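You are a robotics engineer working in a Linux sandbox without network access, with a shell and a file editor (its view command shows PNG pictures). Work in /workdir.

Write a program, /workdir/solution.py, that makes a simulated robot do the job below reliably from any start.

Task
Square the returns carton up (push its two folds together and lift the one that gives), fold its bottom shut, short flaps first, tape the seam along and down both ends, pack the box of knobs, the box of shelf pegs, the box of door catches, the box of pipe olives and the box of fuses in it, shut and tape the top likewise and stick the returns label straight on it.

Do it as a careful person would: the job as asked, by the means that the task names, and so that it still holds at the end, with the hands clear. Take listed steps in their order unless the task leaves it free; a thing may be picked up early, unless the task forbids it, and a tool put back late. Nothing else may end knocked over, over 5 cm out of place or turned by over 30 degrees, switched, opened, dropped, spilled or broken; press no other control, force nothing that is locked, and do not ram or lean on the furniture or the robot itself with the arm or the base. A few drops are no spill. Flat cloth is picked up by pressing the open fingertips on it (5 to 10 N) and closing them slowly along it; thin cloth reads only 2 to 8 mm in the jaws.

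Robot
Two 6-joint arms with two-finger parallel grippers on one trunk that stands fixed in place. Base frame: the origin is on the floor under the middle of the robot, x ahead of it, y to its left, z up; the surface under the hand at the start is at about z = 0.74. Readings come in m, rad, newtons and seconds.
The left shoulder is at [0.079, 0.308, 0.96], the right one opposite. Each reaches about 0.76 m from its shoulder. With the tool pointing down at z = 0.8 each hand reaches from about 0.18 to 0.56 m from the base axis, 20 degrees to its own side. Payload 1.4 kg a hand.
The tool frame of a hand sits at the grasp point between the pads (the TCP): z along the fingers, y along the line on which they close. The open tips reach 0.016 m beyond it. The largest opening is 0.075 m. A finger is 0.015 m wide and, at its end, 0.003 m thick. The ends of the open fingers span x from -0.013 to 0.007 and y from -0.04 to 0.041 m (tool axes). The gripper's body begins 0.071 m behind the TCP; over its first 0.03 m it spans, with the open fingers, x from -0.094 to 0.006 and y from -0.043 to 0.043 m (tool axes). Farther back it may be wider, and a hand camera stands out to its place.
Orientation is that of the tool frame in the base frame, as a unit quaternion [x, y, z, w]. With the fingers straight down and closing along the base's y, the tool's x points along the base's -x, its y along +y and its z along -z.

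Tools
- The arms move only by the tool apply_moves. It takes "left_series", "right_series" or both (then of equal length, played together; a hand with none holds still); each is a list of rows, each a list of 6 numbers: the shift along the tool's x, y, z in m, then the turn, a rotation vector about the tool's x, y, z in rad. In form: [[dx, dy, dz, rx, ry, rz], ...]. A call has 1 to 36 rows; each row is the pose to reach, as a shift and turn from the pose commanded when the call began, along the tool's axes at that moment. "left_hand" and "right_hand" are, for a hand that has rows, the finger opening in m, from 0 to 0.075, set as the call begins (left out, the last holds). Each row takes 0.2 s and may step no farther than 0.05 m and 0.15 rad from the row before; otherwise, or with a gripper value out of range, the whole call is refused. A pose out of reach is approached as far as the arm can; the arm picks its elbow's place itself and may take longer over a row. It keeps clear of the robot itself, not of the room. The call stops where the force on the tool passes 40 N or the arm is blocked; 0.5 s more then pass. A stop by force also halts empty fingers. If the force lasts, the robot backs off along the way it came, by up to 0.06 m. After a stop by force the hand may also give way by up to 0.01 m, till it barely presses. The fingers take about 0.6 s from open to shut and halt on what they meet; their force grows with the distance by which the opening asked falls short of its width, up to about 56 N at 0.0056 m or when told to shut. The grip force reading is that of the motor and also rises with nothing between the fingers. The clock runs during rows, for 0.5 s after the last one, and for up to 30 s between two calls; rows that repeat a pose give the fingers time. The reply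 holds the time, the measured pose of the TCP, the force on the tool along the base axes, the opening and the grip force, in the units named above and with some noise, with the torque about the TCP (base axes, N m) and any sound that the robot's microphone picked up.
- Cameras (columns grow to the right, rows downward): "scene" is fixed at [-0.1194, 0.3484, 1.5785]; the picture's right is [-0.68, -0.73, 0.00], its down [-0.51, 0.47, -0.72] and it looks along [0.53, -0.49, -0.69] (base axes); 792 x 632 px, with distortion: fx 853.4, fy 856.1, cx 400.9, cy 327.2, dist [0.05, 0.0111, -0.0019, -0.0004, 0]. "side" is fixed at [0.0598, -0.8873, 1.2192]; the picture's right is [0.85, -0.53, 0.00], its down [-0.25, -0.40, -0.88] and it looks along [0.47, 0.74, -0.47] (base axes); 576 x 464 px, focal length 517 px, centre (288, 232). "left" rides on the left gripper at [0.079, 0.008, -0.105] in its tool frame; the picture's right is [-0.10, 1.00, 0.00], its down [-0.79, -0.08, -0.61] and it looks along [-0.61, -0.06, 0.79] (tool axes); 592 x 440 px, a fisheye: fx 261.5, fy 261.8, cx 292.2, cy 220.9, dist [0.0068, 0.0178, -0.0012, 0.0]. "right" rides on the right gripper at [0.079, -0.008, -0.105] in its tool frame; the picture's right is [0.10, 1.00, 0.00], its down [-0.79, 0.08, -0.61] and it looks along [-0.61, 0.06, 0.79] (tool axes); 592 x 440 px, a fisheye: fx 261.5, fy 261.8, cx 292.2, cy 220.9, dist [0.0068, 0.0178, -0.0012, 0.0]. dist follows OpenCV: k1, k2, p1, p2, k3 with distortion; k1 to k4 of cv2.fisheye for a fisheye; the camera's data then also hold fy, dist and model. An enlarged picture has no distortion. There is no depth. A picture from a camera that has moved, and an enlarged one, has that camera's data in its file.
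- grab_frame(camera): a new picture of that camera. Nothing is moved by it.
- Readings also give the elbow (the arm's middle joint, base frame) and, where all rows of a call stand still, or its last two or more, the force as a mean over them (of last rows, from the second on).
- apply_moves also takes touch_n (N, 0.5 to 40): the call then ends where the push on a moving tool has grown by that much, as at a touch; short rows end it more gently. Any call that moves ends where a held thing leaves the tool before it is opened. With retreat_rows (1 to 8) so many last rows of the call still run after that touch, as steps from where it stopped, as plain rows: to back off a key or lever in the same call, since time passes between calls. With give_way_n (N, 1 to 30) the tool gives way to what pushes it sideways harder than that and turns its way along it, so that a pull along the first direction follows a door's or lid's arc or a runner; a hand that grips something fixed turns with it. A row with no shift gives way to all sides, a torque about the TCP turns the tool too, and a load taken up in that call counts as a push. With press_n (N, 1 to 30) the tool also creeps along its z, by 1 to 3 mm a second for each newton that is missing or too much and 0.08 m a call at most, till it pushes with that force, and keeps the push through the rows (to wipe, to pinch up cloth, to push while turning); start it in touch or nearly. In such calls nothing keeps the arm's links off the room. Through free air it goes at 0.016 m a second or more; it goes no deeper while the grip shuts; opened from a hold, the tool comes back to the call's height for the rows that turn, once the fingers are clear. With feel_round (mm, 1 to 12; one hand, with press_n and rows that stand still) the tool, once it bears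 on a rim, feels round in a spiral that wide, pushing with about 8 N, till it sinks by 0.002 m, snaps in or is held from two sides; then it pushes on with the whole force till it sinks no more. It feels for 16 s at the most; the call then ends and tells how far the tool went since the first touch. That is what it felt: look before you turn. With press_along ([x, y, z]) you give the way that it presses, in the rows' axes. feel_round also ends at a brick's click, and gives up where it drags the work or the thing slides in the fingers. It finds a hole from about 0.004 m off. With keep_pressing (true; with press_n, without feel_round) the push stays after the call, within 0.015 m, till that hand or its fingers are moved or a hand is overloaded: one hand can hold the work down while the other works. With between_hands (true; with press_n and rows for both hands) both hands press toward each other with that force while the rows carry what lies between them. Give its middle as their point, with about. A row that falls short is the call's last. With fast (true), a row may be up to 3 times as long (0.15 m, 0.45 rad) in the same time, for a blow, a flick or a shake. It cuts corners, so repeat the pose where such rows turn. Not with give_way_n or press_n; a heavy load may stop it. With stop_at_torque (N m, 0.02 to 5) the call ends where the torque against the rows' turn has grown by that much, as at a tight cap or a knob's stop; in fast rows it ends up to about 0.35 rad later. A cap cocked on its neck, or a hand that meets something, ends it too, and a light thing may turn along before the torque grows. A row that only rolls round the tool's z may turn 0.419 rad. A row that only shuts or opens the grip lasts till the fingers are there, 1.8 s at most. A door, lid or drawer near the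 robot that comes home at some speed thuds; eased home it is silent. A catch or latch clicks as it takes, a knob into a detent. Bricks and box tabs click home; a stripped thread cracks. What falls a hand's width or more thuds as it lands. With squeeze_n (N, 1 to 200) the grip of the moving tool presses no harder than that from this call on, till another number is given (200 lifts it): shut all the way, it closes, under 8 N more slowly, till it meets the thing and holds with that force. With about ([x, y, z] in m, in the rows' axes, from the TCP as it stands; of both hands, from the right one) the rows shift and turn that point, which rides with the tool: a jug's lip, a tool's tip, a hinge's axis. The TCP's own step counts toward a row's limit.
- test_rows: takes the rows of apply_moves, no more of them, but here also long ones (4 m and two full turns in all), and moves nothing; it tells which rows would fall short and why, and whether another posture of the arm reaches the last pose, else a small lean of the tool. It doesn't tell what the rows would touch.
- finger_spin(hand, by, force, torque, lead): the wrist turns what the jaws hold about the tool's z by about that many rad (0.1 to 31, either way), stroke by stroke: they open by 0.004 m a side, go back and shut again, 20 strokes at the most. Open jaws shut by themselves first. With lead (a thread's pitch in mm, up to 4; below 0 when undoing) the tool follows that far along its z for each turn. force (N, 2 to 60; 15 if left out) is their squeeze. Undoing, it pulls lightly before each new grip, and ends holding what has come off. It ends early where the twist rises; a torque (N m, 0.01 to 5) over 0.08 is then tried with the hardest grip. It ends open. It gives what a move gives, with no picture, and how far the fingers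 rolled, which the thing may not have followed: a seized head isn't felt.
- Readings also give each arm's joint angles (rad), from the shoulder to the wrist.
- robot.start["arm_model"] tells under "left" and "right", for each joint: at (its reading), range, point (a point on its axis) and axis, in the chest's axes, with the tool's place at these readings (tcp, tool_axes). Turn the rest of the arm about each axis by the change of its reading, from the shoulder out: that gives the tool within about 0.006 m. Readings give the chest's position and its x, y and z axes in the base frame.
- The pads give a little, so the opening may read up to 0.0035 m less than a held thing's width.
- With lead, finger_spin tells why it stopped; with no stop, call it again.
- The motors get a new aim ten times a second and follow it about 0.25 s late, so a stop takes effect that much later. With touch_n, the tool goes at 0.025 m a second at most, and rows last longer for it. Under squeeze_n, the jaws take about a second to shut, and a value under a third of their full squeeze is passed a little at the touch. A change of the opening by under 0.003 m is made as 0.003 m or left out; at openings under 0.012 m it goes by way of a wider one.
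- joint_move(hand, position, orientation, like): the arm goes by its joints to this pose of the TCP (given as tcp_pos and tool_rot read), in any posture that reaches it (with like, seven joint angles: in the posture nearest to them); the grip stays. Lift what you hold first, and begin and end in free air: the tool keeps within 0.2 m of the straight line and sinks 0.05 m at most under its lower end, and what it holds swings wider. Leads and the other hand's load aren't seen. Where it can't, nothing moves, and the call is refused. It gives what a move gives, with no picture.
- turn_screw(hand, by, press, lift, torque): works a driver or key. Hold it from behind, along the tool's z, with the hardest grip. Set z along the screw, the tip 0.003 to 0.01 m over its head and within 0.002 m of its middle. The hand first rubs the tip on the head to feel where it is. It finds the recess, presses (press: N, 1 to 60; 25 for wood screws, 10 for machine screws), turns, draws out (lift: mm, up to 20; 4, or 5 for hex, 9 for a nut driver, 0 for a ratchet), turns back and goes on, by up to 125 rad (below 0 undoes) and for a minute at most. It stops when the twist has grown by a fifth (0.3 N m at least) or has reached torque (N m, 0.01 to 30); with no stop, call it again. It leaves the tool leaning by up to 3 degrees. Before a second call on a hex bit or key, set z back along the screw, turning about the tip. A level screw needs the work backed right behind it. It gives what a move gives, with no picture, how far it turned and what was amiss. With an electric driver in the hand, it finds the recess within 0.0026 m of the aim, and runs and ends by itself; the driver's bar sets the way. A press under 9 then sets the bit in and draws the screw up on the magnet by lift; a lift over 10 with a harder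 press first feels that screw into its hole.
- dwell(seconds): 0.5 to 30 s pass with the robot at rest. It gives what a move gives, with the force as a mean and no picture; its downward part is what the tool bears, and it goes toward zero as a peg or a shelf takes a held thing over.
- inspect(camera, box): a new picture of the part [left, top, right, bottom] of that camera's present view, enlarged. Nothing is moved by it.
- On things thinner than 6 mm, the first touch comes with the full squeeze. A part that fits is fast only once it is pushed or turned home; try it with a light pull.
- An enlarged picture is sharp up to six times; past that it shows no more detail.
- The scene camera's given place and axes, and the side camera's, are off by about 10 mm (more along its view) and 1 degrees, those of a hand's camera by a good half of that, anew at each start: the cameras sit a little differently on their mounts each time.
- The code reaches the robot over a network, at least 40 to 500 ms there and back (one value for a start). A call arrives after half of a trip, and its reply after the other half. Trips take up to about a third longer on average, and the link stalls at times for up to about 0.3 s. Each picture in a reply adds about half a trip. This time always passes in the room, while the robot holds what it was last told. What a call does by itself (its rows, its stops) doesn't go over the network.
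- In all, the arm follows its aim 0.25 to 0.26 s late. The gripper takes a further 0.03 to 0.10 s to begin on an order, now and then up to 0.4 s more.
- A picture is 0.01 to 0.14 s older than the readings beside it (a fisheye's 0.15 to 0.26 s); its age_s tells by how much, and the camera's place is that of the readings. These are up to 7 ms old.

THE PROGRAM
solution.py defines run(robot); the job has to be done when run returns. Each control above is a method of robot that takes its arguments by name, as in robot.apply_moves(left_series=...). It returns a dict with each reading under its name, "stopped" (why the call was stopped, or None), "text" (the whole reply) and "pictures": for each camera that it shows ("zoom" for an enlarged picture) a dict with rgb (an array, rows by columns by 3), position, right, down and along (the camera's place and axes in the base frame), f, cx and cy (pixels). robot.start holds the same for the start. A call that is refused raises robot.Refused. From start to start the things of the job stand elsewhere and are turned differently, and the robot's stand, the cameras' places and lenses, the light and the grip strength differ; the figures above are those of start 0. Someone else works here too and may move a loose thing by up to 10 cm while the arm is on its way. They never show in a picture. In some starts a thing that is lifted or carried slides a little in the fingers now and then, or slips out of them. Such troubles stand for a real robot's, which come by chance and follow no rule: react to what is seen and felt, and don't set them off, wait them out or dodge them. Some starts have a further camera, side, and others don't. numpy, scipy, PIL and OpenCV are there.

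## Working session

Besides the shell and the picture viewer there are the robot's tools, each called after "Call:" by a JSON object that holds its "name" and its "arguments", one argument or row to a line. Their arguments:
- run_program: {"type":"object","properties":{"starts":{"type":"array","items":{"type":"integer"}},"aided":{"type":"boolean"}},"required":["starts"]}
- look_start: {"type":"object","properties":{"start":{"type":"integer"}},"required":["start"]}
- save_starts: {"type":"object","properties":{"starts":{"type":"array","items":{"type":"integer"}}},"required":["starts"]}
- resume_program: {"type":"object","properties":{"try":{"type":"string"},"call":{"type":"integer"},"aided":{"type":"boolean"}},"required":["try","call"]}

Start 0 reads:
time_s: 0.0
left_tcp_pos: [0.2925, 0.415, 0.9535]
left_tool_rot: [-0.001, 1.0, 0.006, -0.003]
left_force: [0.5, -0.6, 0.4]
left_ft_torque: [-0.01, 0.0, -0.01]
left_gripper_width: 0.075
left_gripper_force: 0.1
left_joint angles: [-0.387, 0.11, 0.0, 1.815, 1.216, 1.583, -0.386]
left_elbow: [0.106, 0.3192, 1.222]
right_tcp_pos: [0.3193, -0.2304, 0.9565]
right_tool_rot: [0.001, 1.0, 0.003, 0.0]
right_force: [0.1, -0.6, 0.2]
right_ft_torque: [0.01, 0.01, 0.02]
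right_gripper_width: 0.075
right_gripper_force: 0.1
right_joint angles: [0.223, 0.152, 0.0, 1.756, 1.234, 1.566, 0.223]
right_elbow: [0.1181, -0.2871, 1.221]
chest position: [-0.0001, -0.0001, 0.9598]
chest axes: [[1.0, -0.0004, 0.0], [0.0004, 1.0, 0.0], [0.0, 0.0, 1.0]]
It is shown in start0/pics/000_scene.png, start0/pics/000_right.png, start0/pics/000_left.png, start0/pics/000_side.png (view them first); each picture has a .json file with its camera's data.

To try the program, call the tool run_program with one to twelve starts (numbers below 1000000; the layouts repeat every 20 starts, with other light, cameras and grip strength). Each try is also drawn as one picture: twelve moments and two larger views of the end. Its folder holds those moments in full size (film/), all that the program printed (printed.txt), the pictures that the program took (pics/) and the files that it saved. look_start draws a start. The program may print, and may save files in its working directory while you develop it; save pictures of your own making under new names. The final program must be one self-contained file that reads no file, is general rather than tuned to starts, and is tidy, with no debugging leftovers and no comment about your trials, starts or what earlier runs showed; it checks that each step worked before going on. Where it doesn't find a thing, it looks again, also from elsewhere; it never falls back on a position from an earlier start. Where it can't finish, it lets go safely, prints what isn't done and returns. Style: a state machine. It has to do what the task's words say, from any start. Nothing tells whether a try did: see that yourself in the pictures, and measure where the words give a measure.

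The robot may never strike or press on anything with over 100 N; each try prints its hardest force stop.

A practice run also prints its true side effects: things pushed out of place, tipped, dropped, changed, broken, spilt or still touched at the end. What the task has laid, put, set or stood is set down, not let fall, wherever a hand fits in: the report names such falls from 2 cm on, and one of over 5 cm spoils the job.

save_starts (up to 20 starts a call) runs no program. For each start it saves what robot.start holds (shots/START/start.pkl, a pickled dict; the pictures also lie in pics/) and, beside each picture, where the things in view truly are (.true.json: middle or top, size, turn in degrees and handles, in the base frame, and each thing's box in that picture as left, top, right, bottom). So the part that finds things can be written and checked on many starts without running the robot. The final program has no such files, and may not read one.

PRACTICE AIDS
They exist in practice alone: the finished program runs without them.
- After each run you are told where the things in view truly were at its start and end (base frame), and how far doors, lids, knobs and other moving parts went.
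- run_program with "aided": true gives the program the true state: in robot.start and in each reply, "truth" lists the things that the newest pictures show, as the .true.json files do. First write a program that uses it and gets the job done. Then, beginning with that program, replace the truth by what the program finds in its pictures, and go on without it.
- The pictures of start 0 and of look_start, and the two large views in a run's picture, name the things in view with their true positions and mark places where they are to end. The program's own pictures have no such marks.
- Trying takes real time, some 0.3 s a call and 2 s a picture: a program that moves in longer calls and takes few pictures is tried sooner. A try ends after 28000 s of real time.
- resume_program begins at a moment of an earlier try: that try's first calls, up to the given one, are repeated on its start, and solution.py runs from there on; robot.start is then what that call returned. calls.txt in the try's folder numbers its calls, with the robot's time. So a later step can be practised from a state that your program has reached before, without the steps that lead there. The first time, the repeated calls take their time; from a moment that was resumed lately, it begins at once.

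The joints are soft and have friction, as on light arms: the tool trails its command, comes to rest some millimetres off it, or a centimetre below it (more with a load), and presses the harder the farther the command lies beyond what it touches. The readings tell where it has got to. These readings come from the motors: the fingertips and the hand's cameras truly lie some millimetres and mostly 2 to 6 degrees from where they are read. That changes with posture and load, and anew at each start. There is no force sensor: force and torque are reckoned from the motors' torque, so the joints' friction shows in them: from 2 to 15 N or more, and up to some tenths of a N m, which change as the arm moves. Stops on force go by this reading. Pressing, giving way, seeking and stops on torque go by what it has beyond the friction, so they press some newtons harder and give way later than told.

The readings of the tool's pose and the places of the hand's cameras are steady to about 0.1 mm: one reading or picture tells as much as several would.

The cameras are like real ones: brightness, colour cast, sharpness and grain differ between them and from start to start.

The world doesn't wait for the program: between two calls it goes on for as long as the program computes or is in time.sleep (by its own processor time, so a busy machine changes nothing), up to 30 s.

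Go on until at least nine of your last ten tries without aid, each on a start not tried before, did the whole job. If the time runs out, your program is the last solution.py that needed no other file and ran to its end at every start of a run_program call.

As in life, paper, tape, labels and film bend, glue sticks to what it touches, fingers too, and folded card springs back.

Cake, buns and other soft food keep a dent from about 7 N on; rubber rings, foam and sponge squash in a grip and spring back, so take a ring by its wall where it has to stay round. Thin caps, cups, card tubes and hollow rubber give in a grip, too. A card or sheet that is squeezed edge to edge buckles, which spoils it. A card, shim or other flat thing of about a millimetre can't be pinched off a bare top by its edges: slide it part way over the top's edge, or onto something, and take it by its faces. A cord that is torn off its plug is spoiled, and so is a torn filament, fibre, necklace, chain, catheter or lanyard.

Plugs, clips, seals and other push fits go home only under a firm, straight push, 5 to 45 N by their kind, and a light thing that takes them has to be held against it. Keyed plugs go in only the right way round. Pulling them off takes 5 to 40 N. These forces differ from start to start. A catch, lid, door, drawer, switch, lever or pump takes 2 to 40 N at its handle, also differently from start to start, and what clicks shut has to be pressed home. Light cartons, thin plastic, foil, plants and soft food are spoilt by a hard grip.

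```bash
cd /workdir; ls -laR . | head -50; cat start0/pics/*.json; nproc; free -g; python3 -V
```

```text
.:
total 16
drwxr-xr-x  4 agent agent 4096 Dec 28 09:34 .
drwxr-xr-x 22 root  root  4096 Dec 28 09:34 ..
drwxr-xr-x  2 agent agent 4096 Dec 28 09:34 pics
drwxr-xr-x  3 agent agent 4096 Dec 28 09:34 start0

./pics:
total 8
drwxr-xr-x 2 agent agent 4096 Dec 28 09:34 .
drwxr-xr-x 4 agent agent 4096 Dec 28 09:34 ..

./start0:
total 12
drwxr-xr-x 3 agent agent 4096 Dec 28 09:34 .
drwxr-xr-x 4 agent agent 4096 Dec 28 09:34 ..
drwxr-xr-x 2 agent agent 4096 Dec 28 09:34 pics

./start0/pics:
total 1844
drwxr-xr-x 2 agent agent   4096 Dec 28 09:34 .
drwxr-xr-x 3 agent agent   4096 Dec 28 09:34 ..
-rw-r--r-- 1 agent agent    268 Jan  1  1970 000_left.json
-rw-r--r-- 1 agent agent 361151 Jan  1  1970 000_left.png
-rw-r--r-- 1 agent agent    272 Jan  1  1970 000_right.json
-rw-r--r-- 1 agent agent 336417 Jan  1  1970 000_right.png
-rw-r--r-- 1 agent agent    277 Jan  1  1970 000_scene.json
-rw-r--r-- 1 agent agent 673471 Jan  1  1970 000_scene.png
-rw-r--r-- 1 agent agent    197 Jan  1  1970 000_side.json
-rw-r--r-- 1 agent agent 482281 Jan  1  1970 000_side.png
{"position": [0.2146, 0.421, 1.0599], "right": [0.0945, 0.9955, 0.011], "down": [0.79, -0.0817, 0.6076], "along": [0.6057, -0.0487, -0.7942], "f": 261.5, "cx": 292.2, "cy": 220.9, "fy": 261.8, "dist": [0.0068, 0.0178, -0.0012, 0.0], "model": "fisheye", "age_s": 0.234}{"position": [0.2398, -0.2386, 1.0618], "right": [-0.0971, 0.9952, 0.0054], "down": [0.7864, 0.0734, 0.6134], "along": [0.6101, 0.0638, -0.7898], "f": 261.5, "cx": 292.2, "cy": 220.9, "fy": 261.8, "dist": [0.0068, 0.0178, -0.0012, 0.0], "model": "fisheye", "age_s": 0.252}{"position": [-0.1194, 0.3484, 1.5785], "right": [-0.6806, -0.7326, 0.0], "down": [-0.5052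, 0.4693, -0.7242], "along": [0.5306, -0.4929, -0.6896], "f": 853.4, "cx": 400.9, "cy": 327.2, "fy": 856.1, "dist": [0.05, 0.0111, -0.0019, -0.0004, 0], "model": "radial", "age_s": 0.137}{"position": [0.0598, -0.8873, 1.2192], "right": [0.8456, -0.5339, 0.0], "down": [-0.2526, -0.4001, -0.881], "along": [0.4704, 0.7449, -0.4731], "f": 517.4, "cx": 288.0, "cy": 232.0, "age_s": 0.11}2
               total        used        free      shared  buff/cache   available
Mem:               3           0           3           0           0           3
Swap:              0           0           0
Python 3.13.15
```

View /workdir/start0/pics/000_scene.png

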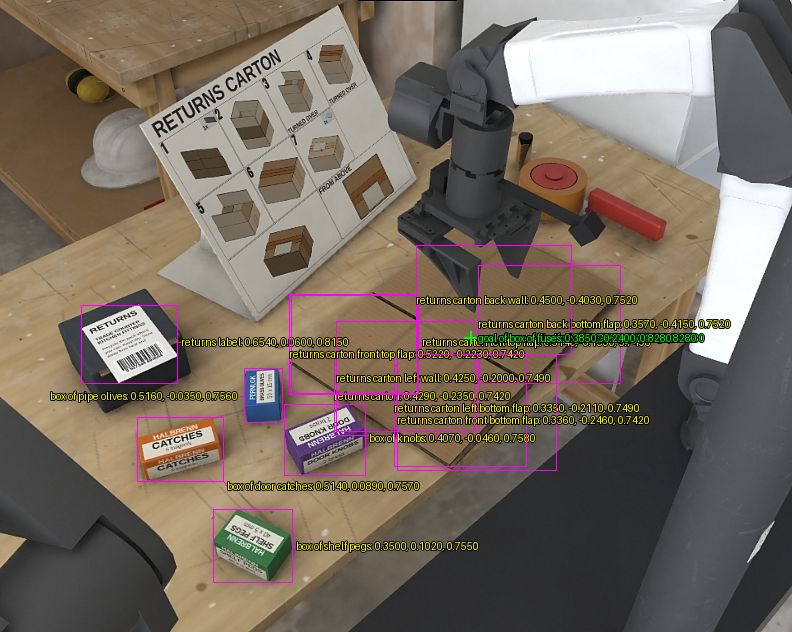

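View /workdir/start0/pics/000_side.png

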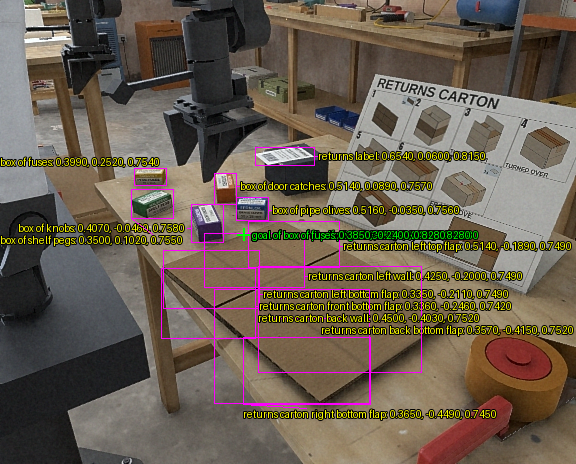

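View /workdir/start0/pics/000_left.png

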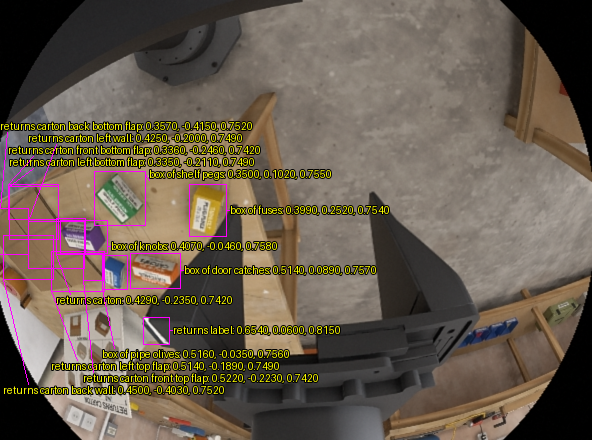

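View /workdir/start0/pics/000_right.png

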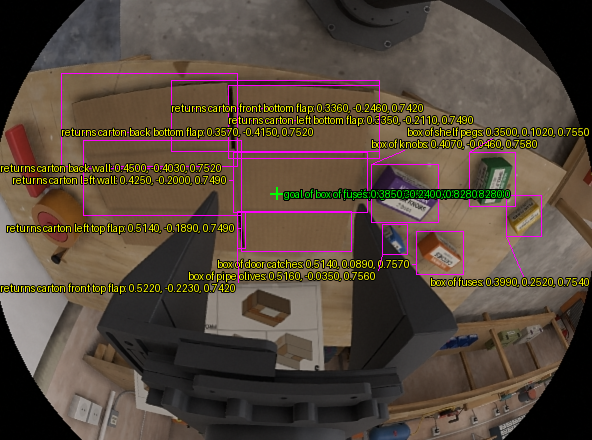

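Call:
{"name": "save_starts", "arguments": {
  "starts": [0,1,2,3,4,5,6,7,8,9,10,11,12,13,14,15,16,17,18,19]
}}

```text
shots/0: start.pkl, pics/000_scene.true.json, pics/000_right.true.json, pics/000_left.true.json, pics/000_side.true.json
shots/1: start.pkl, pics/000_scene.true.json, pics/000_right.true.json, pics/000_left.true.json, pics/000_side.true.json
shots/2: start.pkl, pics/000_scene.true.json, pics/000_right.true.json, pics/000_left.true.json, pics/000_side.true.json
shots/3: start.pkl, pics/000_scene.true.json, pics/000_right.true.json, pics/000_left.true.json, pics/000_side.true.json
shots/4: start.pkl, pics/000_scene.true.json, pics/000_right.true.json, pics/000_left.true.json, pics/000_side.true.json
shots/5: start.pkl, pics/000_scene.true.json, pics/000_right.true.json, pics/000_left.true.json, pics/000_side.true.json
shots/6: start.pkl, pics/000_scene.true.json, pics/000_right.true.json, pics/000_left.true.json, pics/000_side.true.json
shots/7: start.pkl, pics/000_scene.true.json, pics/000_right.true.json, pics/000_left.true.json, pics/000_side.true.json
shots/8: start.pkl, pics/000_scene.true.json, pics/000_right.true.json, pics/000_left.true.json, pics/000_side.true.json
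shots/9: start.pkl, pics/000_scene.true.json, pics/000_right.true.json, pics/000_left.true.json, pics/000_side.true.json
shots/10: start.pkl, pics/000_scene.true.json, pics/000_right.true.json, pics/000_left.true.json, pics/000_side.true.json
shots/11: start.pkl, pics/000_scene.true.json, pics/000_right.true.json, pics/000_left.true.json, pics/000_side.true.json
shots/12: start.pkl, pics/000_scene.true.json, pics/000_right.true.json, pics/000_left.true.json, pics/000_side.true.json
shots/13: start.pkl, pics/000_scene.true.json, pics/000_right.true.json, pics/000_left.true.json, pics/000_side.true.json
shots/14: start.pkl, pics/000_scene.true.json, pics/000_right.true.json, pics/000_left.true.json, pics/000_side.true.json
shots/15: start.pkl, pics/000_scene.true.json, pics/000_right.true.json, pics/000_left.true.json, pics/000_side.true.json
shots/16: start.pkl, pics/000_scene.true.json, pics/000_right.true.json, pics/000_left.true.json, pics/000_side.true.json
shots/17: start.pkl, pics/000_scene.true.json, pics/000_right.true.json, pics/000_left.true.json, pics/000_side.true.json
shots/18: start.pkl, pics/000_scene.true.json, pics/000_right.true.json, pics/000_left.true.json, pics/000_side.true.json
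shots/19: start.pkl, pics/000_scene.true.json, pics/000_right.true.json, pics/000_left.true.json, pics/000_side.true.json
```

```bash
cd /workdir; ls -R shots/0; python3 -c "
import pickle,json
d=pickle.load(open('shots/0/start.pkl','rb'))
for k,v in d.items():
    if k=='pictures':
        for c,p in v.items():
            print(c,{a:(b.shape if hasattr(b,'shape') and a=='rgb' else b) for a,b in p.items()})
    else: print(k,':',v)
"; for f in shots/0/pics/*.true.json; do echo $f; cat $f; echo; done; pip list 2>/dev/null
```

```text
shots/0:
pics
start.pkl

shots/0/pics:
000_left.json
000_left.png
000_left.true.json
000_right.json
000_right.png
000_right.true.json
000_scene.json
000_scene.png
000_scene.true.json
000_side.json
000_side.png
000_side.true.json
stopped : None
text : time_s: 0.0
left_tcp_pos: [0.2925, 0.415, 0.9535]
left_tool_rot: [-0.001, 1.0, 0.006, -0.003]
left_force: [0.5, -0.6, 0.4]
left_ft_torque: [-0.01, 0.0, -0.01]
left_gripper_width: 0.075
left_gripper_force: 0.1
left_joint angles: [-0.387, 0.11, 0.0, 1.815, 1.216, 1.583, -0.386]
left_elbow: [0.106, 0.3192, 1.222]
right_tcp_pos: [0.3193, -0.2304, 0.9565]
right_tool_rot: [0.001, 1.0, 0.003, 0.0]
right_force: [0.1, -0.6, 0.2]
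right_ft_torque: [0.01, 0.01, 0.02]
right_gripper_width: 0.075
right_gripper_force: 0.1
right_joint angles: [0.223, 0.152, 0.0, 1.756, 1.234, 1.566, 0.223]
right_elbow: [0.1181, -0.2871, 1.221]
chest position: [-0.0001, -0.0001, 0.9598]
chest axes: [[1.0, -0.0004, 0.0], [0.0004, 1.0, 0.0], [0.0, 0.0, 1.0]]
time_s : 0.0
left_tcp_pos : [0.2925, 0.415, 0.9535]
left_tool_rot : [-0.001, 1.0, 0.006, -0.003]
left_force : [0.5, -0.6, 0.4]
left_ft_torque : [-0.01, 0.0, -0.01]
left_gripper_width : 0.075
left_gripper_force : 0.1
left_joint angles : [-0.387, 0.11, 0.0, 1.815, 1.216, 1.583, -0.386]
left_elbow : [0.106, 0.3192, 1.222]
right_tcp_pos : [0.3193, -0.2304, 0.9565]
right_tool_rot : [0.001, 1.0, 0.003, 0.0]
right_force : [0.1, -0.6, 0.2]
right_ft_torque : [0.01, 0.01, 0.02]
right_gripper_width : 0.075
right_gripper_force : 0.1
right_joint angles : [0.223, 0.152, 0.0, 1.756, 1.234, 1.566, 0.223]
right_elbow : [0.1181, -0.2871, 1.221]
chest position : [-0.0001, -0.0001, 0.9598]
chest axes : [[1.0, -0.0004, 0.0], [0.0004, 1.0, 0.0], [0.0, 0.0, 1.0]]
scene {'position': array([-0.1194,  0.3484,  1.5785]), 'right': array([-0.6806, -0.7326,  0.    ]), 'down': array([-0.5052,  0.4693, -0.7242]), 'along': array([ 0.5306, -0.4929, -0.6896]), 'f': 853.4, 'cx': 400.9, 'cy': 327.2, 'fy': 856.1, 'dist': array([ 0.05  ,  0.0111, -0.0019, -0.0004,  0.    ]), 'model': 'radial', 'age_s': 0.137, 'rgb': (632, 792, 3)}
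right {'position': array([ 0.2398, -0.2386,  1.0618]), 'right': array([-0.0971,  0.9952,  0.0054]), 'down': array([0.7864, 0.0734, 0.6134]), 'along': array([ 0.6101,  0.0638, -0.7898]), 'f': 261.5, 'cx': 292.2, 'cy': 220.9, 'fy': 261.8, 'dist': array([ 0.0068,  0.0178, -0.0012,  0.    ]), 'model': 'fisheye', 'age_s': 0.252, 'rgb': (440, 592, 3)}
left {'position': array([0.2146, 0.421 , 1.0599]), 'right': array([0.0945, 0.9955, 0.011 ]), 'down': array([ 0.79  , -0.0817,  0.6076]), 'along': array([ 0.6057, -0.0487, -0.7942]), 'f': 261.5, 'cx': 292.2, 'cy': 220.9, 'fy': 261.8, 'dist': array([ 0.0068,  0.0178, -0.0012,  0.    ]), 'model': 'fisheye', 'age_s': 0.234, 'rgb': (440, 592, 3)}
side {'position': array([ 0.0598, -0.8873,  1.2192]), 'right': array([ 0.8456, -0.5339,  0.    ]), 'down': array([-0.2526, -0.4001, -0.881 ]), 'along': array([ 0.4704,  0.7449, -0.4731]), 'f': 517.4, 'cx': 288.0, 'cy': 232.0, 'age_s': 0.11, 'rgb': (464, 576, 3)}
arm_model : {'left': {'at': [-0.38764, 0.11083, 0.0, 1.81532, 1.21649, 1.58354, -0.38519], 'range': [[-2.58309, 3.01942], [-1.53589, 2.05949], [0.0, 0.0], [0.03491, 3.05433], [-1.53589, 1.53589], [0.03491, 3.10669], [-2.05949, 2.05949]], 'point': [[0.06, 0.3, -0.0409], [0.0785, 0.3075, 0.0], [0.0785, 0.3075, 0.0], [0.1056, 0.3186, 0.2624], [0.3375, 0.4133, 0.2334], [0.374, 0.4282, 0.1594], [0.3373, 0.4137, 0.1241]], 'axis': [[0.0, 0.0, -1.0], [-0.3779, 0.9258, 0.0], [0.0, 0.0, 0.0], [-0.3779, 0.9258, 0.0], [-0.3779, 0.9258, 0.0], [0.9258, 0.3779, -0.0011], [0.0058, -0.0114, 0.9999]], 'slides': [False, False, False, False, False, False, False], 'tcp': [0.2925, 0.4151, -0.0066], 'tool_axes': [[-1.0, -0.0024, 0.0058], [-0.0023, 0.9999, 0.0114], [-0.0058, 0.0114, -0.9999]]}, 'right': {'at': [0.22288, 0.15184, 0.0, 1.75528, 1.23342, 1.56539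, 0.22375], 'range': [[-2.58309, 3.01942], [-1.53589, 2.05949], [0.0, 0.0], [0.03491, 3.05433], [-1.53589, 1.53589], [0.03491, 3.10669], [-2.05949, 2.05949]], 'point': [[0.06, -0.3, -0.0409], [0.0795, -0.2956, 0.0], [0.0795, -0.2956, 0.0], [0.1185, -0.2867, 0.261], [0.3633, -0.2312, 0.2367], [0.4019, -0.2225, 0.1628], [0.3634, -0.2311, 0.1274]], 'axis': [[0.0, 0.0, 1.0], [-0.221, 0.9753, 0.0], [0.0, 0.0, 0.0], [-0.221, 0.9753, 0.0], [-0.221, 0.9753, 0.0], [-0.9753, -0.221, -0.001], [-0.0002, 0.0056, -1.0]], 'slides': [False, False, False, False, False, False, False], 'tcp': [0.3194, -0.2303, -0.0036], 'tool_axes': [[-1.0, 0.0009, 0.0002], [0.0009, 1.0, 0.0056], [-0.0002, 0.0056, -1.0]]}}
shots/0/pics/000_left.true.json
{"time_s": 0.0, "things": [{"name": "returns carton", "centre": [0.429, -0.235, 0.742], "size": [0.24, 0.101, 0.004], "yaw": -83.0, "tilt": 0, "foot_top_z": [0.74, 0.743], "box": [56, 218, 85, 254]}, {"name": "box of knobs", "centre": [0.407, -0.046, 0.758], "size": [0.085, 0.045, 0.036], "yaw": 76.0, "tilt": 0, "foot_top_z": [0.74, 0.776], "box": [60, 220, 107, 253]}, {"name": "returns carton inside", "top": [0.385, -0.24, 0.828], "size": [0.228, 0.158], "yaw": -83.0}, {"name": "box of shelf pegs", "centre": [0.35, 0.102, 0.755], "size": [0.07, 0.045, 0.03], "yaw": 19.0, "tilt": 0, "foot_top_z": [0.74, 0.77], "box": [94, 171, 145, 225]}, {"name": "box of door catches", "centre": [0.514, 0.089, 0.757], "size": [0.09, 0.04, 0.034], "yaw": -113.0, "tilt": 0, "foot_top_z": [0.74, 0.774], "box": [130, 253, 180, 288]}, {"name": "box of pipe olives", "centre": [0.516, -0.035, 0.756], "size": [0.06, 0.042, 0.032], "yaw": -37.0, "tilt": 0, "foot_top_z": [0.74, 0.772], "box": [102, 255, 127, 289]}, {"name": "box of fuses", "centre": [0.399, 0.252, 0.754], "size": [0.065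, 0.04, 0.028], "yaw": -30.0, "tilt": 0, "foot_top_z": [0.74, 0.768], "box": [189, 184, 226, 236]}, {"name": "returns label", "centre": [0.654, 0.06, 0.815], "size": [0.076, 0.114, 0.0], "yaw": -97.0, "tilt": 0, "foot_top_z": [0.814, 0.816], "box": [143, 317, 169, 344]}, {"name": "returns carton left bottom flap", "centre": [0.335, -0.211, 0.749], "handles": [[0.304, -0.242, 0.75]], "moves": "turns", "axis": [0.12, -0.99, 0.03], "pivot": [0.378, -0.206, 0.749], "now": 0.0, "shut_open": [90.0, 0.0], "box": [9, 186, 58, 239]}, {"name": "returns carton front bottom flap", "centre": [0.336, -0.246, 0.742], "handles": [[0.297, -0.212, 0.742]], "moves": "turns", "axis": [-0.12, 0.99, 0.0], "pivot": [0.379, -0.241, 0.742], "now": 0.0, "shut_open": [90.0, 0.0], "box": [8, 184, 58, 219]}, {"name": "returns carton left wall", "centre": [0.425, -0.2, 0.749], "moves": "turns", "axis": [-0.99, -0.12, 0.0], "pivot": [0.435, -0.284, 0.75], "now": 2.0, "shut_open": [90.0, 0.0], "box": [28, 221, 84, 268]}, {"name": "returns carton back bottom flap", "centre": [0.357, -0.415, 0.752], "handles": [[0.327, -0.458, 0.752]], "moves": "turns", "axis": [0.12, -0.99, 0.0], "pivot": [0.4, -0.41, 0.752], "now": 0.0, "shut_open": [90.0, 0.0], "box": [-13, 208, 28, 254]}, {"name": "returns carton left top flap", "centre": [0.514, -0.189, 0.749], "handles": [[0.548, -0.185, 0.749]], "moves": "turns", "axis": [-0.12, 0.99, -0.03], "pivot": [0.471, -0.194, 0.749], "now": 0.0, "shut_open": [90.0, 0.0], "box": [51, 251, 104, 291]}, {"name": "returns carton front top flap", "centre": [0.522, -0.223, 0.742], "handles": [[0.557, -0.219, 0.742]], "moves": "turns", "axis": [0.12, -0.99, 0.0], "pivot": [0.479, -0.229, 0.742], "now": 0.0, "shut_open": [90.0, 0.0], "box": [83, 254, 103, 280]}, {"name": "returns carton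 back wall", "centre": [0.45, -0.403, 0.752], "moves": "turns", "axis": [-0.99, -0.12, 0.0], "pivot": [0.465, -0.523, 0.75], "now": 178.0, "shut_open": [90.0, 0.0], "box": [3, 235, 53, 279]}, {"name": "returns carton right bottom flap", "centre": [0.365, -0.449, 0.745], "handles": [[0.327, -0.427, 0.744]], "moves": "turns", "axis": [-0.12, 0.99, -0.03], "pivot": [0.408, -0.444, 0.745], "now": -0.0, "shut_open": [90.0, 0.0]}]}
shots/0/pics/000_right.true.json
{"time_s": 0.0, "things": [{"name": "returns carton", "centre": [0.429, -0.235, 0.742], "size": [0.24, 0.101, 0.004], "yaw": -83.0, "tilt": 0, "foot_top_z": [0.74, 0.743]}, {"name": "box of knobs", "centre": [0.407, -0.046, 0.758], "size": [0.085, 0.045, 0.036], "yaw": 76.0, "tilt": 0, "foot_top_z": [0.74, 0.776], "box": [371, 164, 438, 222]}, {"name": "returns carton inside", "top": [0.385, -0.24, 0.828], "size": [0.228, 0.158], "yaw": -83.0}, {"name": "box of shelf pegs", "centre": [0.35, 0.102, 0.755], "size": [0.07, 0.045, 0.03], "yaw": 19.0, "tilt": 0, "foot_top_z": [0.74, 0.77], "box": [469, 152, 515, 206]}, {"name": "box of door catches", "centre": [0.514, 0.089, 0.757], "size": [0.09, 0.04, 0.034], "yaw": -113.0, "tilt": 0, "foot_top_z": [0.74, 0.774], "box": [416, 231, 463, 274]}, {"name": "box of pipe olives", "centre": [0.516, -0.035, 0.756], "size": [0.06, 0.042, 0.032], "yaw": -37.0, "tilt": 0, "foot_top_z": [0.74, 0.772], "box": [382, 224, 407, 254]}, {"name": "box of fuses", "centre": [0.399, 0.252, 0.754], "size": [0.065, 0.04, 0.028], "yaw": -30.0, "tilt": 0, "foot_top_z": [0.74, 0.768], "box": [506, 195, 541, 236]}, {"name": "returns label", "centre": [0.654, 0.06, 0.815], "size": [0.076, 0.114, 0.0], "yaw": -97.0, "tilt": 0, "foot_top_z": [0.814, 0.816]}, {"name": "returns carton left bottom flap",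 "centre": [0.335, -0.211, 0.749], "handles": [[0.304, -0.242, 0.75]], "moves": "turns", "axis": [0.12, -0.99, 0.03], "pivot": [0.378, -0.206, 0.749], "now": 0.0, "shut_open": [90.0, 0.0], "box": [228, 85, 379, 158]}, {"name": "returns carton front bottom flap", "centre": [0.336, -0.246, 0.742], "handles": [[0.297, -0.212, 0.742]], "moves": "turns", "axis": [-0.12, 0.99, 0.0], "pivot": [0.379, -0.241, 0.742], "now": 0.0, "shut_open": [90.0, 0.0], "box": [171, 80, 379, 151]}, {"name": "returns carton left wall", "centre": [0.425, -0.2, 0.749], "moves": "turns", "axis": [-0.99, -0.12, 0.0], "pivot": [0.435, -0.284, 0.75], "now": 2.0, "shut_open": [90.0, 0.0], "box": [233, 152, 367, 212]}, {"name": "returns carton back bottom flap", "centre": [0.357, -0.415, 0.752], "handles": [[0.327, -0.458, 0.752]], "moves": "turns", "axis": [0.12, -0.99, 0.0], "pivot": [0.4, -0.41, 0.752], "now": 0.0, "shut_open": [90.0, 0.0], "box": [61, 73, 237, 166]}, {"name": "returns carton left top flap", "centre": [0.514, -0.189, 0.749], "handles": [[0.548, -0.185, 0.749]], "moves": "turns", "axis": [-0.12, 0.99, -0.03], "pivot": [0.471, -0.194, 0.749], "now": 0.0, "shut_open": [90.0, 0.0], "box": [241, 211, 351, 251]}, {"name": "returns carton front top flap", "centre": [0.522, -0.223, 0.742], "handles": [[0.557, -0.219, 0.742]], "moves": "turns", "axis": [0.12, -0.99, 0.0], "pivot": [0.479, -0.229, 0.742], "now": 0.0, "shut_open": [90.0, 0.0], "box": [237, 211, 245, 248]}, {"name": "returns carton back wall", "centre": [0.45, -0.403, 0.752], "moves": "turns", "axis": [-0.99, -0.12, 0.0], "pivot": [0.465, -0.523, 0.75], "now": 178.0, "shut_open": [90.0, 0.0], "box": [83, 140, 241, 215]}, {"name": "returns carton right bottom flap", "centre": [0.365, -0.449, 0.745], "handles": [[0.327, -0.427, 0.744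]], "moves": "turns", "axis": [-0.12, 0.99, -0.03], "pivot": [0.408, -0.444, 0.745], "now": -0.0, "shut_open": [90.0, 0.0]}]}
shots/0/pics/000_scene.true.json
{"time_s": 0.0, "things": [{"name": "returns carton", "centre": [0.429, -0.235, 0.742], "size": [0.24, 0.101, 0.004], "yaw": -83.0, "tilt": 0, "foot_top_z": [0.74, 0.743], "box": [334, 353, 479, 435]}, {"name": "box of knobs", "centre": [0.407, -0.046, 0.758], "size": [0.085, 0.045, 0.036], "yaw": 76.0, "tilt": 0, "foot_top_z": [0.74, 0.776], "box": [284, 404, 365, 475]}, {"name": "returns carton inside", "top": [0.385, -0.24, 0.828], "size": [0.228, 0.158], "yaw": -83.0}, {"name": "box of shelf pegs", "centre": [0.35, 0.102, 0.755], "size": [0.07, 0.045, 0.03], "yaw": 19.0, "tilt": 0, "foot_top_z": [0.74, 0.77], "box": [213, 509, 292, 582]}, {"name": "box of door catches", "centre": [0.514, 0.089, 0.757], "size": [0.09, 0.04, 0.034], "yaw": -113.0, "tilt": 0, "foot_top_z": [0.74, 0.774], "box": [137, 417, 223, 481]}, {"name": "box of pipe olives", "centre": [0.516, -0.035, 0.756], "size": [0.06, 0.042, 0.032], "yaw": -37.0, "tilt": 0, "foot_top_z": [0.74, 0.772], "box": [244, 368, 282, 422]}, {"name": "box of fuses", "centre": [0.399, 0.252, 0.754], "size": [0.065, 0.04, 0.028], "yaw": -30.0, "tilt": 0, "foot_top_z": [0.74, 0.768]}, {"name": "returns label", "centre": [0.654, 0.06, 0.815], "size": [0.076, 0.114, 0.0], "yaw": -97.0, "tilt": 0, "foot_top_z": [0.814, 0.816], "box": [81, 305, 177, 383]}, {"name": "returns carton left bottom flap", "centre": [0.335, -0.211, 0.749], "handles": [[0.304, -0.242, 0.75]], "moves": "turns", "axis": [0.12, -0.99, 0.03], "pivot": [0.378, -0.206, 0.749], "now": 0.0, "shut_open": [90.0, 0.0], "box": [394, 353, 526, 466]}, {"name": "returns carton front bottom flap", "centre": [0.336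, -0.246, 0.742], "handles": [[0.297, -0.212, 0.742]], "moves": "turns", "axis": [-0.12, 0.99, 0.0], "pivot": [0.379, -0.241, 0.742], "now": 0.0, "shut_open": [90.0, 0.0], "box": [397, 354, 556, 470]}, {"name": "returns carton left wall", "centre": [0.425, -0.2, 0.749], "moves": "turns", "axis": [-0.99, -0.12, 0.0], "pivot": [0.435, -0.284, 0.75], "now": 2.0, "shut_open": [90.0, 0.0], "box": [336, 321, 474, 431]}, {"name": "returns carton back bottom flap", "centre": [0.357, -0.415, 0.752], "handles": [[0.327, -0.458, 0.752]], "moves": "turns", "axis": [0.12, -0.99, 0.0], "pivot": [0.4, -0.41, 0.752], "now": 0.0, "shut_open": [90.0, 0.0], "box": [478, 265, 620, 383]}, {"name": "returns carton left top flap", "centre": [0.514, -0.189, 0.749], "handles": [[0.548, -0.185, 0.749]], "moves": "turns", "axis": [-0.12, 0.99, -0.03], "pivot": [0.471, -0.194, 0.749], "now": 0.0, "shut_open": [90.0, 0.0], "box": [291, 295, 418, 393]}, {"name": "returns carton front top flap", "centre": [0.522, -0.223, 0.742], "handles": [[0.557, -0.219, 0.742]], "moves": "turns", "axis": [0.12, -0.99, 0.0], "pivot": [0.479, -0.229, 0.742], "now": 0.0, "shut_open": [90.0, 0.0], "box": [289, 294, 417, 394]}, {"name": "returns carton back wall", "centre": [0.45, -0.403, 0.752], "moves": "turns", "axis": [-0.99, -0.12, 0.0], "pivot": [0.465, -0.523, 0.75], "now": 178.0, "shut_open": [90.0, 0.0], "box": [416, 245, 571, 354]}, {"name": "returns carton right bottom flap", "centre": [0.365, -0.449, 0.745], "handles": [[0.327, -0.427, 0.744]], "moves": "turns", "axis": [-0.12, 0.99, -0.03], "pivot": [0.408, -0.444, 0.745], "now": -0.0, "shut_open": [90.0, 0.0]}]}
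shots/0/pics/000_side.true.json
{"time_s": 0.0, "things": [{"name": "returns carton", "centre": [0.429, -0.235, 0.742], "size": [0.24, 0.101, 0.004], "yaw": -83.0, "tilt": 0, "foot_top_z": [0.74, 0.743]}, {"name": "box of knobs", "centre": [0.407, -0.046, 0.758], "size": [0.085, 0.045, 0.036], "yaw": 76.0, "tilt": 0, "foot_top_z": [0.74, 0.776], "box": [191, 204, 223, 242]}, {"name": "returns carton inside", "top": [0.385, -0.24, 0.828], "size": [0.228, 0.158], "yaw": -83.0}, {"name": "box of shelf pegs", "centre": [0.35, 0.102, 0.755], "size": [0.07, 0.045, 0.03], "yaw": 19.0, "tilt": 0, "foot_top_z": [0.74, 0.77], "box": [131, 189, 173, 218]}, {"name": "box of door catches", "centre": [0.514, 0.089, 0.757], "size": [0.09, 0.04, 0.034], "yaw": -113.0, "tilt": 0, "foot_top_z": [0.74, 0.774], "box": [214, 173, 236, 204]}, {"name": "box of pipe olives", "centre": [0.516, -0.035, 0.756], "size": [0.06, 0.042, 0.032], "yaw": -37.0, "tilt": 0, "foot_top_z": [0.74, 0.772], "box": [236, 197, 268, 220]}, {"name": "box of fuses", "centre": [0.399, 0.252, 0.754], "size": [0.065, 0.04, 0.028], "yaw": -30.0, "tilt": 0, "foot_top_z": [0.74, 0.768], "box": [134, 168, 166, 185]}, {"name": "returns label", "centre": [0.654, 0.06, 0.815], "size": [0.076, 0.114, 0.0], "yaw": -97.0, "tilt": 0, "foot_top_z": [0.814, 0.816], "box": [255, 147, 314, 165]}, {"name": "returns carton left bottom flap", "centre": [0.335, -0.211, 0.749], "handles": [[0.304, -0.242, 0.75]], "moves": "turns", "axis": [0.12, -0.99, 0.03], "pivot": [0.378, -0.206, 0.749], "now": 0.0, "shut_open": [90.0, 0.0], "box": [163, 250, 259, 308]}, {"name": "returns carton front bottom flap", "centre": [0.336, -0.246, 0.742], "handles": [[0.297, -0.212, 0.742]], "moves": "turns", "axis": [-0.12, 0.99, 0.0], "pivot": [0.379, -0.241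, 0.742], "now": 0.0, "shut_open": [90.0, 0.0], "box": [161, 268, 255, 338]}, {"name": "returns carton left wall", "centre": [0.425, -0.2, 0.749], "moves": "turns", "axis": [-0.99, -0.12, 0.0], "pivot": [0.435, -0.284, 0.75], "now": 2.0, "shut_open": [90.0, 0.0], "box": [204, 233, 304, 287]}, {"name": "returns carton back bottom flap", "centre": [0.357, -0.415, 0.752], "handles": [[0.327, -0.458, 0.752]], "moves": "turns", "axis": [0.12, -0.99, 0.0], "pivot": [0.4, -0.41, 0.752], "now": 0.0, "shut_open": [90.0, 0.0], "box": [214, 289, 369, 403]}, {"name": "returns carton left top flap", "centre": [0.514, -0.189, 0.749], "handles": [[0.548, -0.185, 0.749]], "moves": "turns", "axis": [-0.12, 0.99, -0.03], "pivot": [0.471, -0.194, 0.749], "now": 0.0, "shut_open": [90.0, 0.0], "box": [248, 221, 339, 267]}, {"name": "returns carton front top flap", "centre": [0.522, -0.223, 0.742], "handles": [[0.557, -0.219, 0.742]], "moves": "turns", "axis": [0.12, -0.99, 0.0], "pivot": [0.479, -0.229, 0.742], "now": 0.0, "shut_open": [90.0, 0.0]}, {"name": "returns carton back wall", "centre": [0.45, -0.403, 0.752], "moves": "turns", "axis": [-0.99, -0.12, 0.0], "pivot": [0.465, -0.523, 0.75], "now": 178.0, "shut_open": [90.0, 0.0], "box": [258, 266, 421, 372]}, {"name": "returns carton right bottom flap", "centre": [0.365, -0.449, 0.745], "handles": [[0.327, -0.427, 0.744]], "moves": "turns", "axis": [-0.12, 0.99, -0.03], "pivot": [0.408, -0.444, 0.745], "now": -0.0, "shut_open": [90.0, 0.0], "box": [243, 337, 370, 404]}]}
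```

```bash
cd /workdir; mkdir -p tmp; cat > tools_montage.py <<'E'
import sys,cv2,numpy as np
def montage(files,out,cols=2,scale=1.0,labels=None):
    ims=[cv2.imread(f) if isinstance(f,str) else f for f in files]
    ims=[cv2.resize(i,None,fx=scale,fy=scale,interpolation=cv2.INTER_AREA if scale<1 else cv2.INTER_CUBIC) for i in ims]
    h=max(i.shape[0] for i in ims);w=max(i.shape[1] for i in ims)
    rows=(len(ims)+cols-1)//cols
    M=np.zeros((rows*h,cols*w,3),np.uint8)
    for k,i in enumerate(ims):
        r,c=divmod(k,cols);M[r*h:r*h+i.shape[0],c*w:c*w+i.shape[1]]=i
        if labels: cv2.putText(M,str(labels[k]),(c*w+4,r*h+18),0,0.6,(0,255,255),2)
    cv2.imwrite(out,M)
E
python3 -c "
from tools_montage import *
montage([f'shots/{i}/pics/000_scene.png' for i in range(10)],'tmp/a.png',4,0.6,list(range(10)))
montage([f'shots/{i}/pics/000_scene.png' for i in range(10,20)],'tmp/b.png',4,0.6,list(range(10,20)))
"
python3 - <<'E'
import json,glob,pickle
for i in range(20):
    T={}
    for f in glob.glob(f'/workdir/shots/{i}/pics/*.true.json'):
        for t in json.load(open(f))['things']: T[t['name']]=t
    d=pickle.load(open(f'/workdir/shots/{i}/start.pkl','rb'))
    c=T['returns carton'];print(i,c['centre'],c['size'],c['yaw'],'inside',T['returns carton inside']['top'],T['returns carton inside']['size'],'label',T.get('returns label',{}).get('centre'),T.get('returns label',{}).get('yaw'),T.get('returns label',{}).get('size'),d['pictures']['scene']['position'],d['left_tcp_pos'],d['right_tcp_pos'])
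    print('    ',[n for n in T if 'carton' not in n and 'box' not in n])
E
```

```text
0 [0.429, -0.235, 0.742] [0.24, 0.101, 0.004] -83.0 inside [0.385, -0.24, 0.828] [0.228, 0.158] label [0.654, 0.06, 0.815] -97.0 [0.076, 0.114, 0.0] [-0.1194  0.3484  1.5785] [0.2925, 0.415, 0.9535] [0.3193, -0.2304, 0.9565]
     ['returns label']
1 [0.477, -0.344, 0.742] [0.24, 0.101, 0.004] -82.0 inside [0.433, -0.35, 0.828] [0.228, 0.158] label [0.671, 0.045, 0.815] -76.0 [0.076, 0.114, 0.0] [ 0.266  -0.8092  1.6104] [0.306, 0.3791, 0.953] [0.2706, -0.2863, 0.9869]
     ['returns label']
2 [0.492, -0.187, 0.742] [0.24, 0.101, 0.004] -71.0 inside [0.45, -0.201, 0.828] [0.228, 0.158] label [0.606, 0.123, 0.815] -64.0 [0.076, 0.114, 0.0] [0.0973 0.4312 1.6943] [0.2864, 0.4272, 1.0071] [0.3426, -0.1962, 0.9572]
     ['returns label']
3 [0.408, -0.199, 0.742] [0.24, 0.101, 0.004] -70.0 inside [0.367, -0.214, 0.828] [0.228, 0.158] label [0.589, 0.101, 0.815] -53.0 [0.076, 0.114, 0.0] [-0.0942 -1.0005  1.6264] [0.2867, 0.4234, 0.9557] [0.2925, -0.159, 0.993]
     ['returns label']
4 [0.368, -0.279, 0.742] [0.24, 0.101, 0.004] -73.0 inside [0.326, -0.292, 0.828] [0.228, 0.158] label [0.53, 0.055, 0.815] -90.0 [0.076, 0.114, 0.0] [-0.1809  0.551   1.9128] [0.3023, 0.3879, 0.9517] [0.2887, -0.3124, 0.9561]
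     ['returns label']
5 [0.425, -0.195, 0.742] [0.24, 0.101, 0.004] -90.0 inside [0.38, -0.195, 0.828] [0.228, 0.158] label [0.53, 0.105, 0.815] -90.0 [0.076, 0.114, 0.0] [ 0.0581 -0.769   1.4818] [0.289, 0.4263, 1.0184] [0.2813, -0.1796, 1.0182]
     ['returns label']
6 [0.461, -0.215, 0.742] [0.24, 0.101, 0.004] -65.0 inside [0.421, -0.234, 0.828] [0.228, 0.158] label [0.597, 0.097, 0.815] -79.0 [0.076, 0.114, 0.0] [0.0958 0.4922 1.6463] [0.2937, 0.41, 0.954] [0.296, -0.2598, 0.9573]
     ['returns label']
7 [0.409, -0.207, 0.742] [0.24, 0.101, 0.004] -64.0 inside [0.369, -0.227, 0.828] [0.228, 0.158] label [0.636, 0.101, 0.815] -70.0 [0.076, 0.114, 0.0] [0.1815 0.4762 1.6642] [0.2907, 0.4202, 0.9884] [0.3441, -0.1918, 0.9569]
     ['returns label']
8 [0.531, -0.146, 0.742] [0.24, 0.101, 0.004] -89.0 inside [0.486, -0.146, 0.828] [0.228, 0.158] label [0.621, 0.092, 0.815] -123.0 [0.076, 0.114, 0.0] [0.2322 0.5709 1.667 ] [0.2772, 0.4418, 0.9556] [0.3431, -0.1947, 0.9581]
     ['returns label']
9 [0.443, -0.173, 0.742] [0.24, 0.101, 0.004] -94.0 inside [0.398, -0.17, 0.828] [0.228, 0.158] label [0.567, 0.215, 0.815] -95.0 [0.076, 0.114, 0.0] [0.0986 0.4376 1.6576] [0.2777, 0.443, 1.0005] [0.3251, -0.2179, 0.9564]
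     ['returns label']
10 [0.425, -0.195, 0.742] [0.24, 0.101, 0.004] -90.0 inside [0.38, -0.195, 0.828] [0.228, 0.158] label [0.53, 0.105, 0.815] -90.0 [0.076, 0.114, 0.0] [-0.1031  0.9175  2.2748] [0.2858, 0.427, 0.9541] [0.3657, -0.2408, 0.957]
     ['returns label']
11 [0.412, -0.087, 0.742] [0.24, 0.101, 0.004] -71.0 inside [0.37, -0.102, 0.828] [0.228, 0.158] label [0.521, 0.219, 0.815] -95.0 [0.076, 0.114, 0.0] [ 0.2749 -0.6369  1.6456] [0.3057, 0.1305, 0.9833] [0.3125, -0.1139, 0.957]
     ['returns label']
12 [0.483, -0.29, 0.742] [0.24, 0.101, 0.004] -94.0 inside [0.438, -0.287, 0.828] [0.228, 0.158] label [0.658, 0.033, 0.815] -68.0 [0.076, 0.114, 0.0] [-0.2166 -1.0404  1.699 ] [0.3047, 0.3886, 0.9537] [0.3143, -0.2379, 1.012]
     ['returns label']
13 [0.362, -0.171, 0.742] [0.24, 0.101, 0.004] -79.0 inside [0.318, -0.18, 0.828] [0.228, 0.158] label [0.536, 0.209, 0.815] -112.0 [0.076, 0.114, 0.0] [-0.1673  0.5604  1.9413] [0.2801, 0.441, 0.9569] [0.3022, -0.1547, 1.0231]
     ['returns label']
14 [0.525, -0.245, 0.742] [0.24, 0.101, 0.004] -90.0 inside [0.48, -0.245, 0.828] [0.228, 0.158] label [0.63, 0.055, 0.815] -90.0 [0.076, 0.114, 0.0] [ 0.3997 -0.7431  1.6251] [0.2946, 0.4127, 1.0053] [0.3387, -0.2006, 0.9566]
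     ['returns label']
15 [0.379, -0.229, 0.742] [0.24, 0.101, 0.004] -85.0 inside [0.334, -0.233, 0.828] [0.228, 0.158] label [0.546, 0.141, 0.815] -88.0 [0.076, 0.114, 0.0] [ 0.1545 -0.885   1.4341] [0.2916, 0.4215, 0.9558] [0.3426, -0.1944, 0.958]
     ['returns label']
16 [0.515, -0.216, 0.742] [0.24, 0.101, 0.004] -103.0 inside [0.472, -0.206, 0.828] [0.228, 0.158] label [0.578, 0.118, 0.815] -76.0 [0.076, 0.114, 0.0] [ 0.2939 -0.7804  1.5174] [0.2879, 0.4269, 1.0007] [0.2919, -0.1615, 1.0199]
     ['returns label']
17 [0.447, -0.21, 0.742] [0.24, 0.101, 0.004] -112.0 inside [0.405, -0.193, 0.828] [0.228, 0.158] label [0.53, 0.148, 0.815] -66.0 [0.076, 0.114, 0.0] [ 0.2023 -0.7197  1.5486] [0.2845, 0.4336, 0.9946] [0.326, -0.2217, 0.9569]
     ['returns label']
18 [0.525, -0.195, 0.742] [0.24, 0.101, 0.004] -90.0 inside [0.48, -0.195, 0.828] [0.228, 0.158] label [0.63, 0.105, 0.815] -90.0 [0.076, 0.114, 0.0] [ 0.396  -0.7867  1.503 ] [0.2836, 0.4345, 1.0162] [0.3406, -0.1986, 0.9575]
     ['returns label']
19 [0.519, -0.197, 0.742] [0.24, 0.101, 0.004] -108.0 inside [0.477, -0.183, 0.828] [0.228, 0.158] label [0.61, 0.13, 0.815] -66.0 [0.076, 0.114, 0.0] [ 0.3539 -0.7533  1.5424] [0.2831, 0.4349, 1.0098] [0.3195, -0.2314, 0.9983]
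     ['returns label']
```

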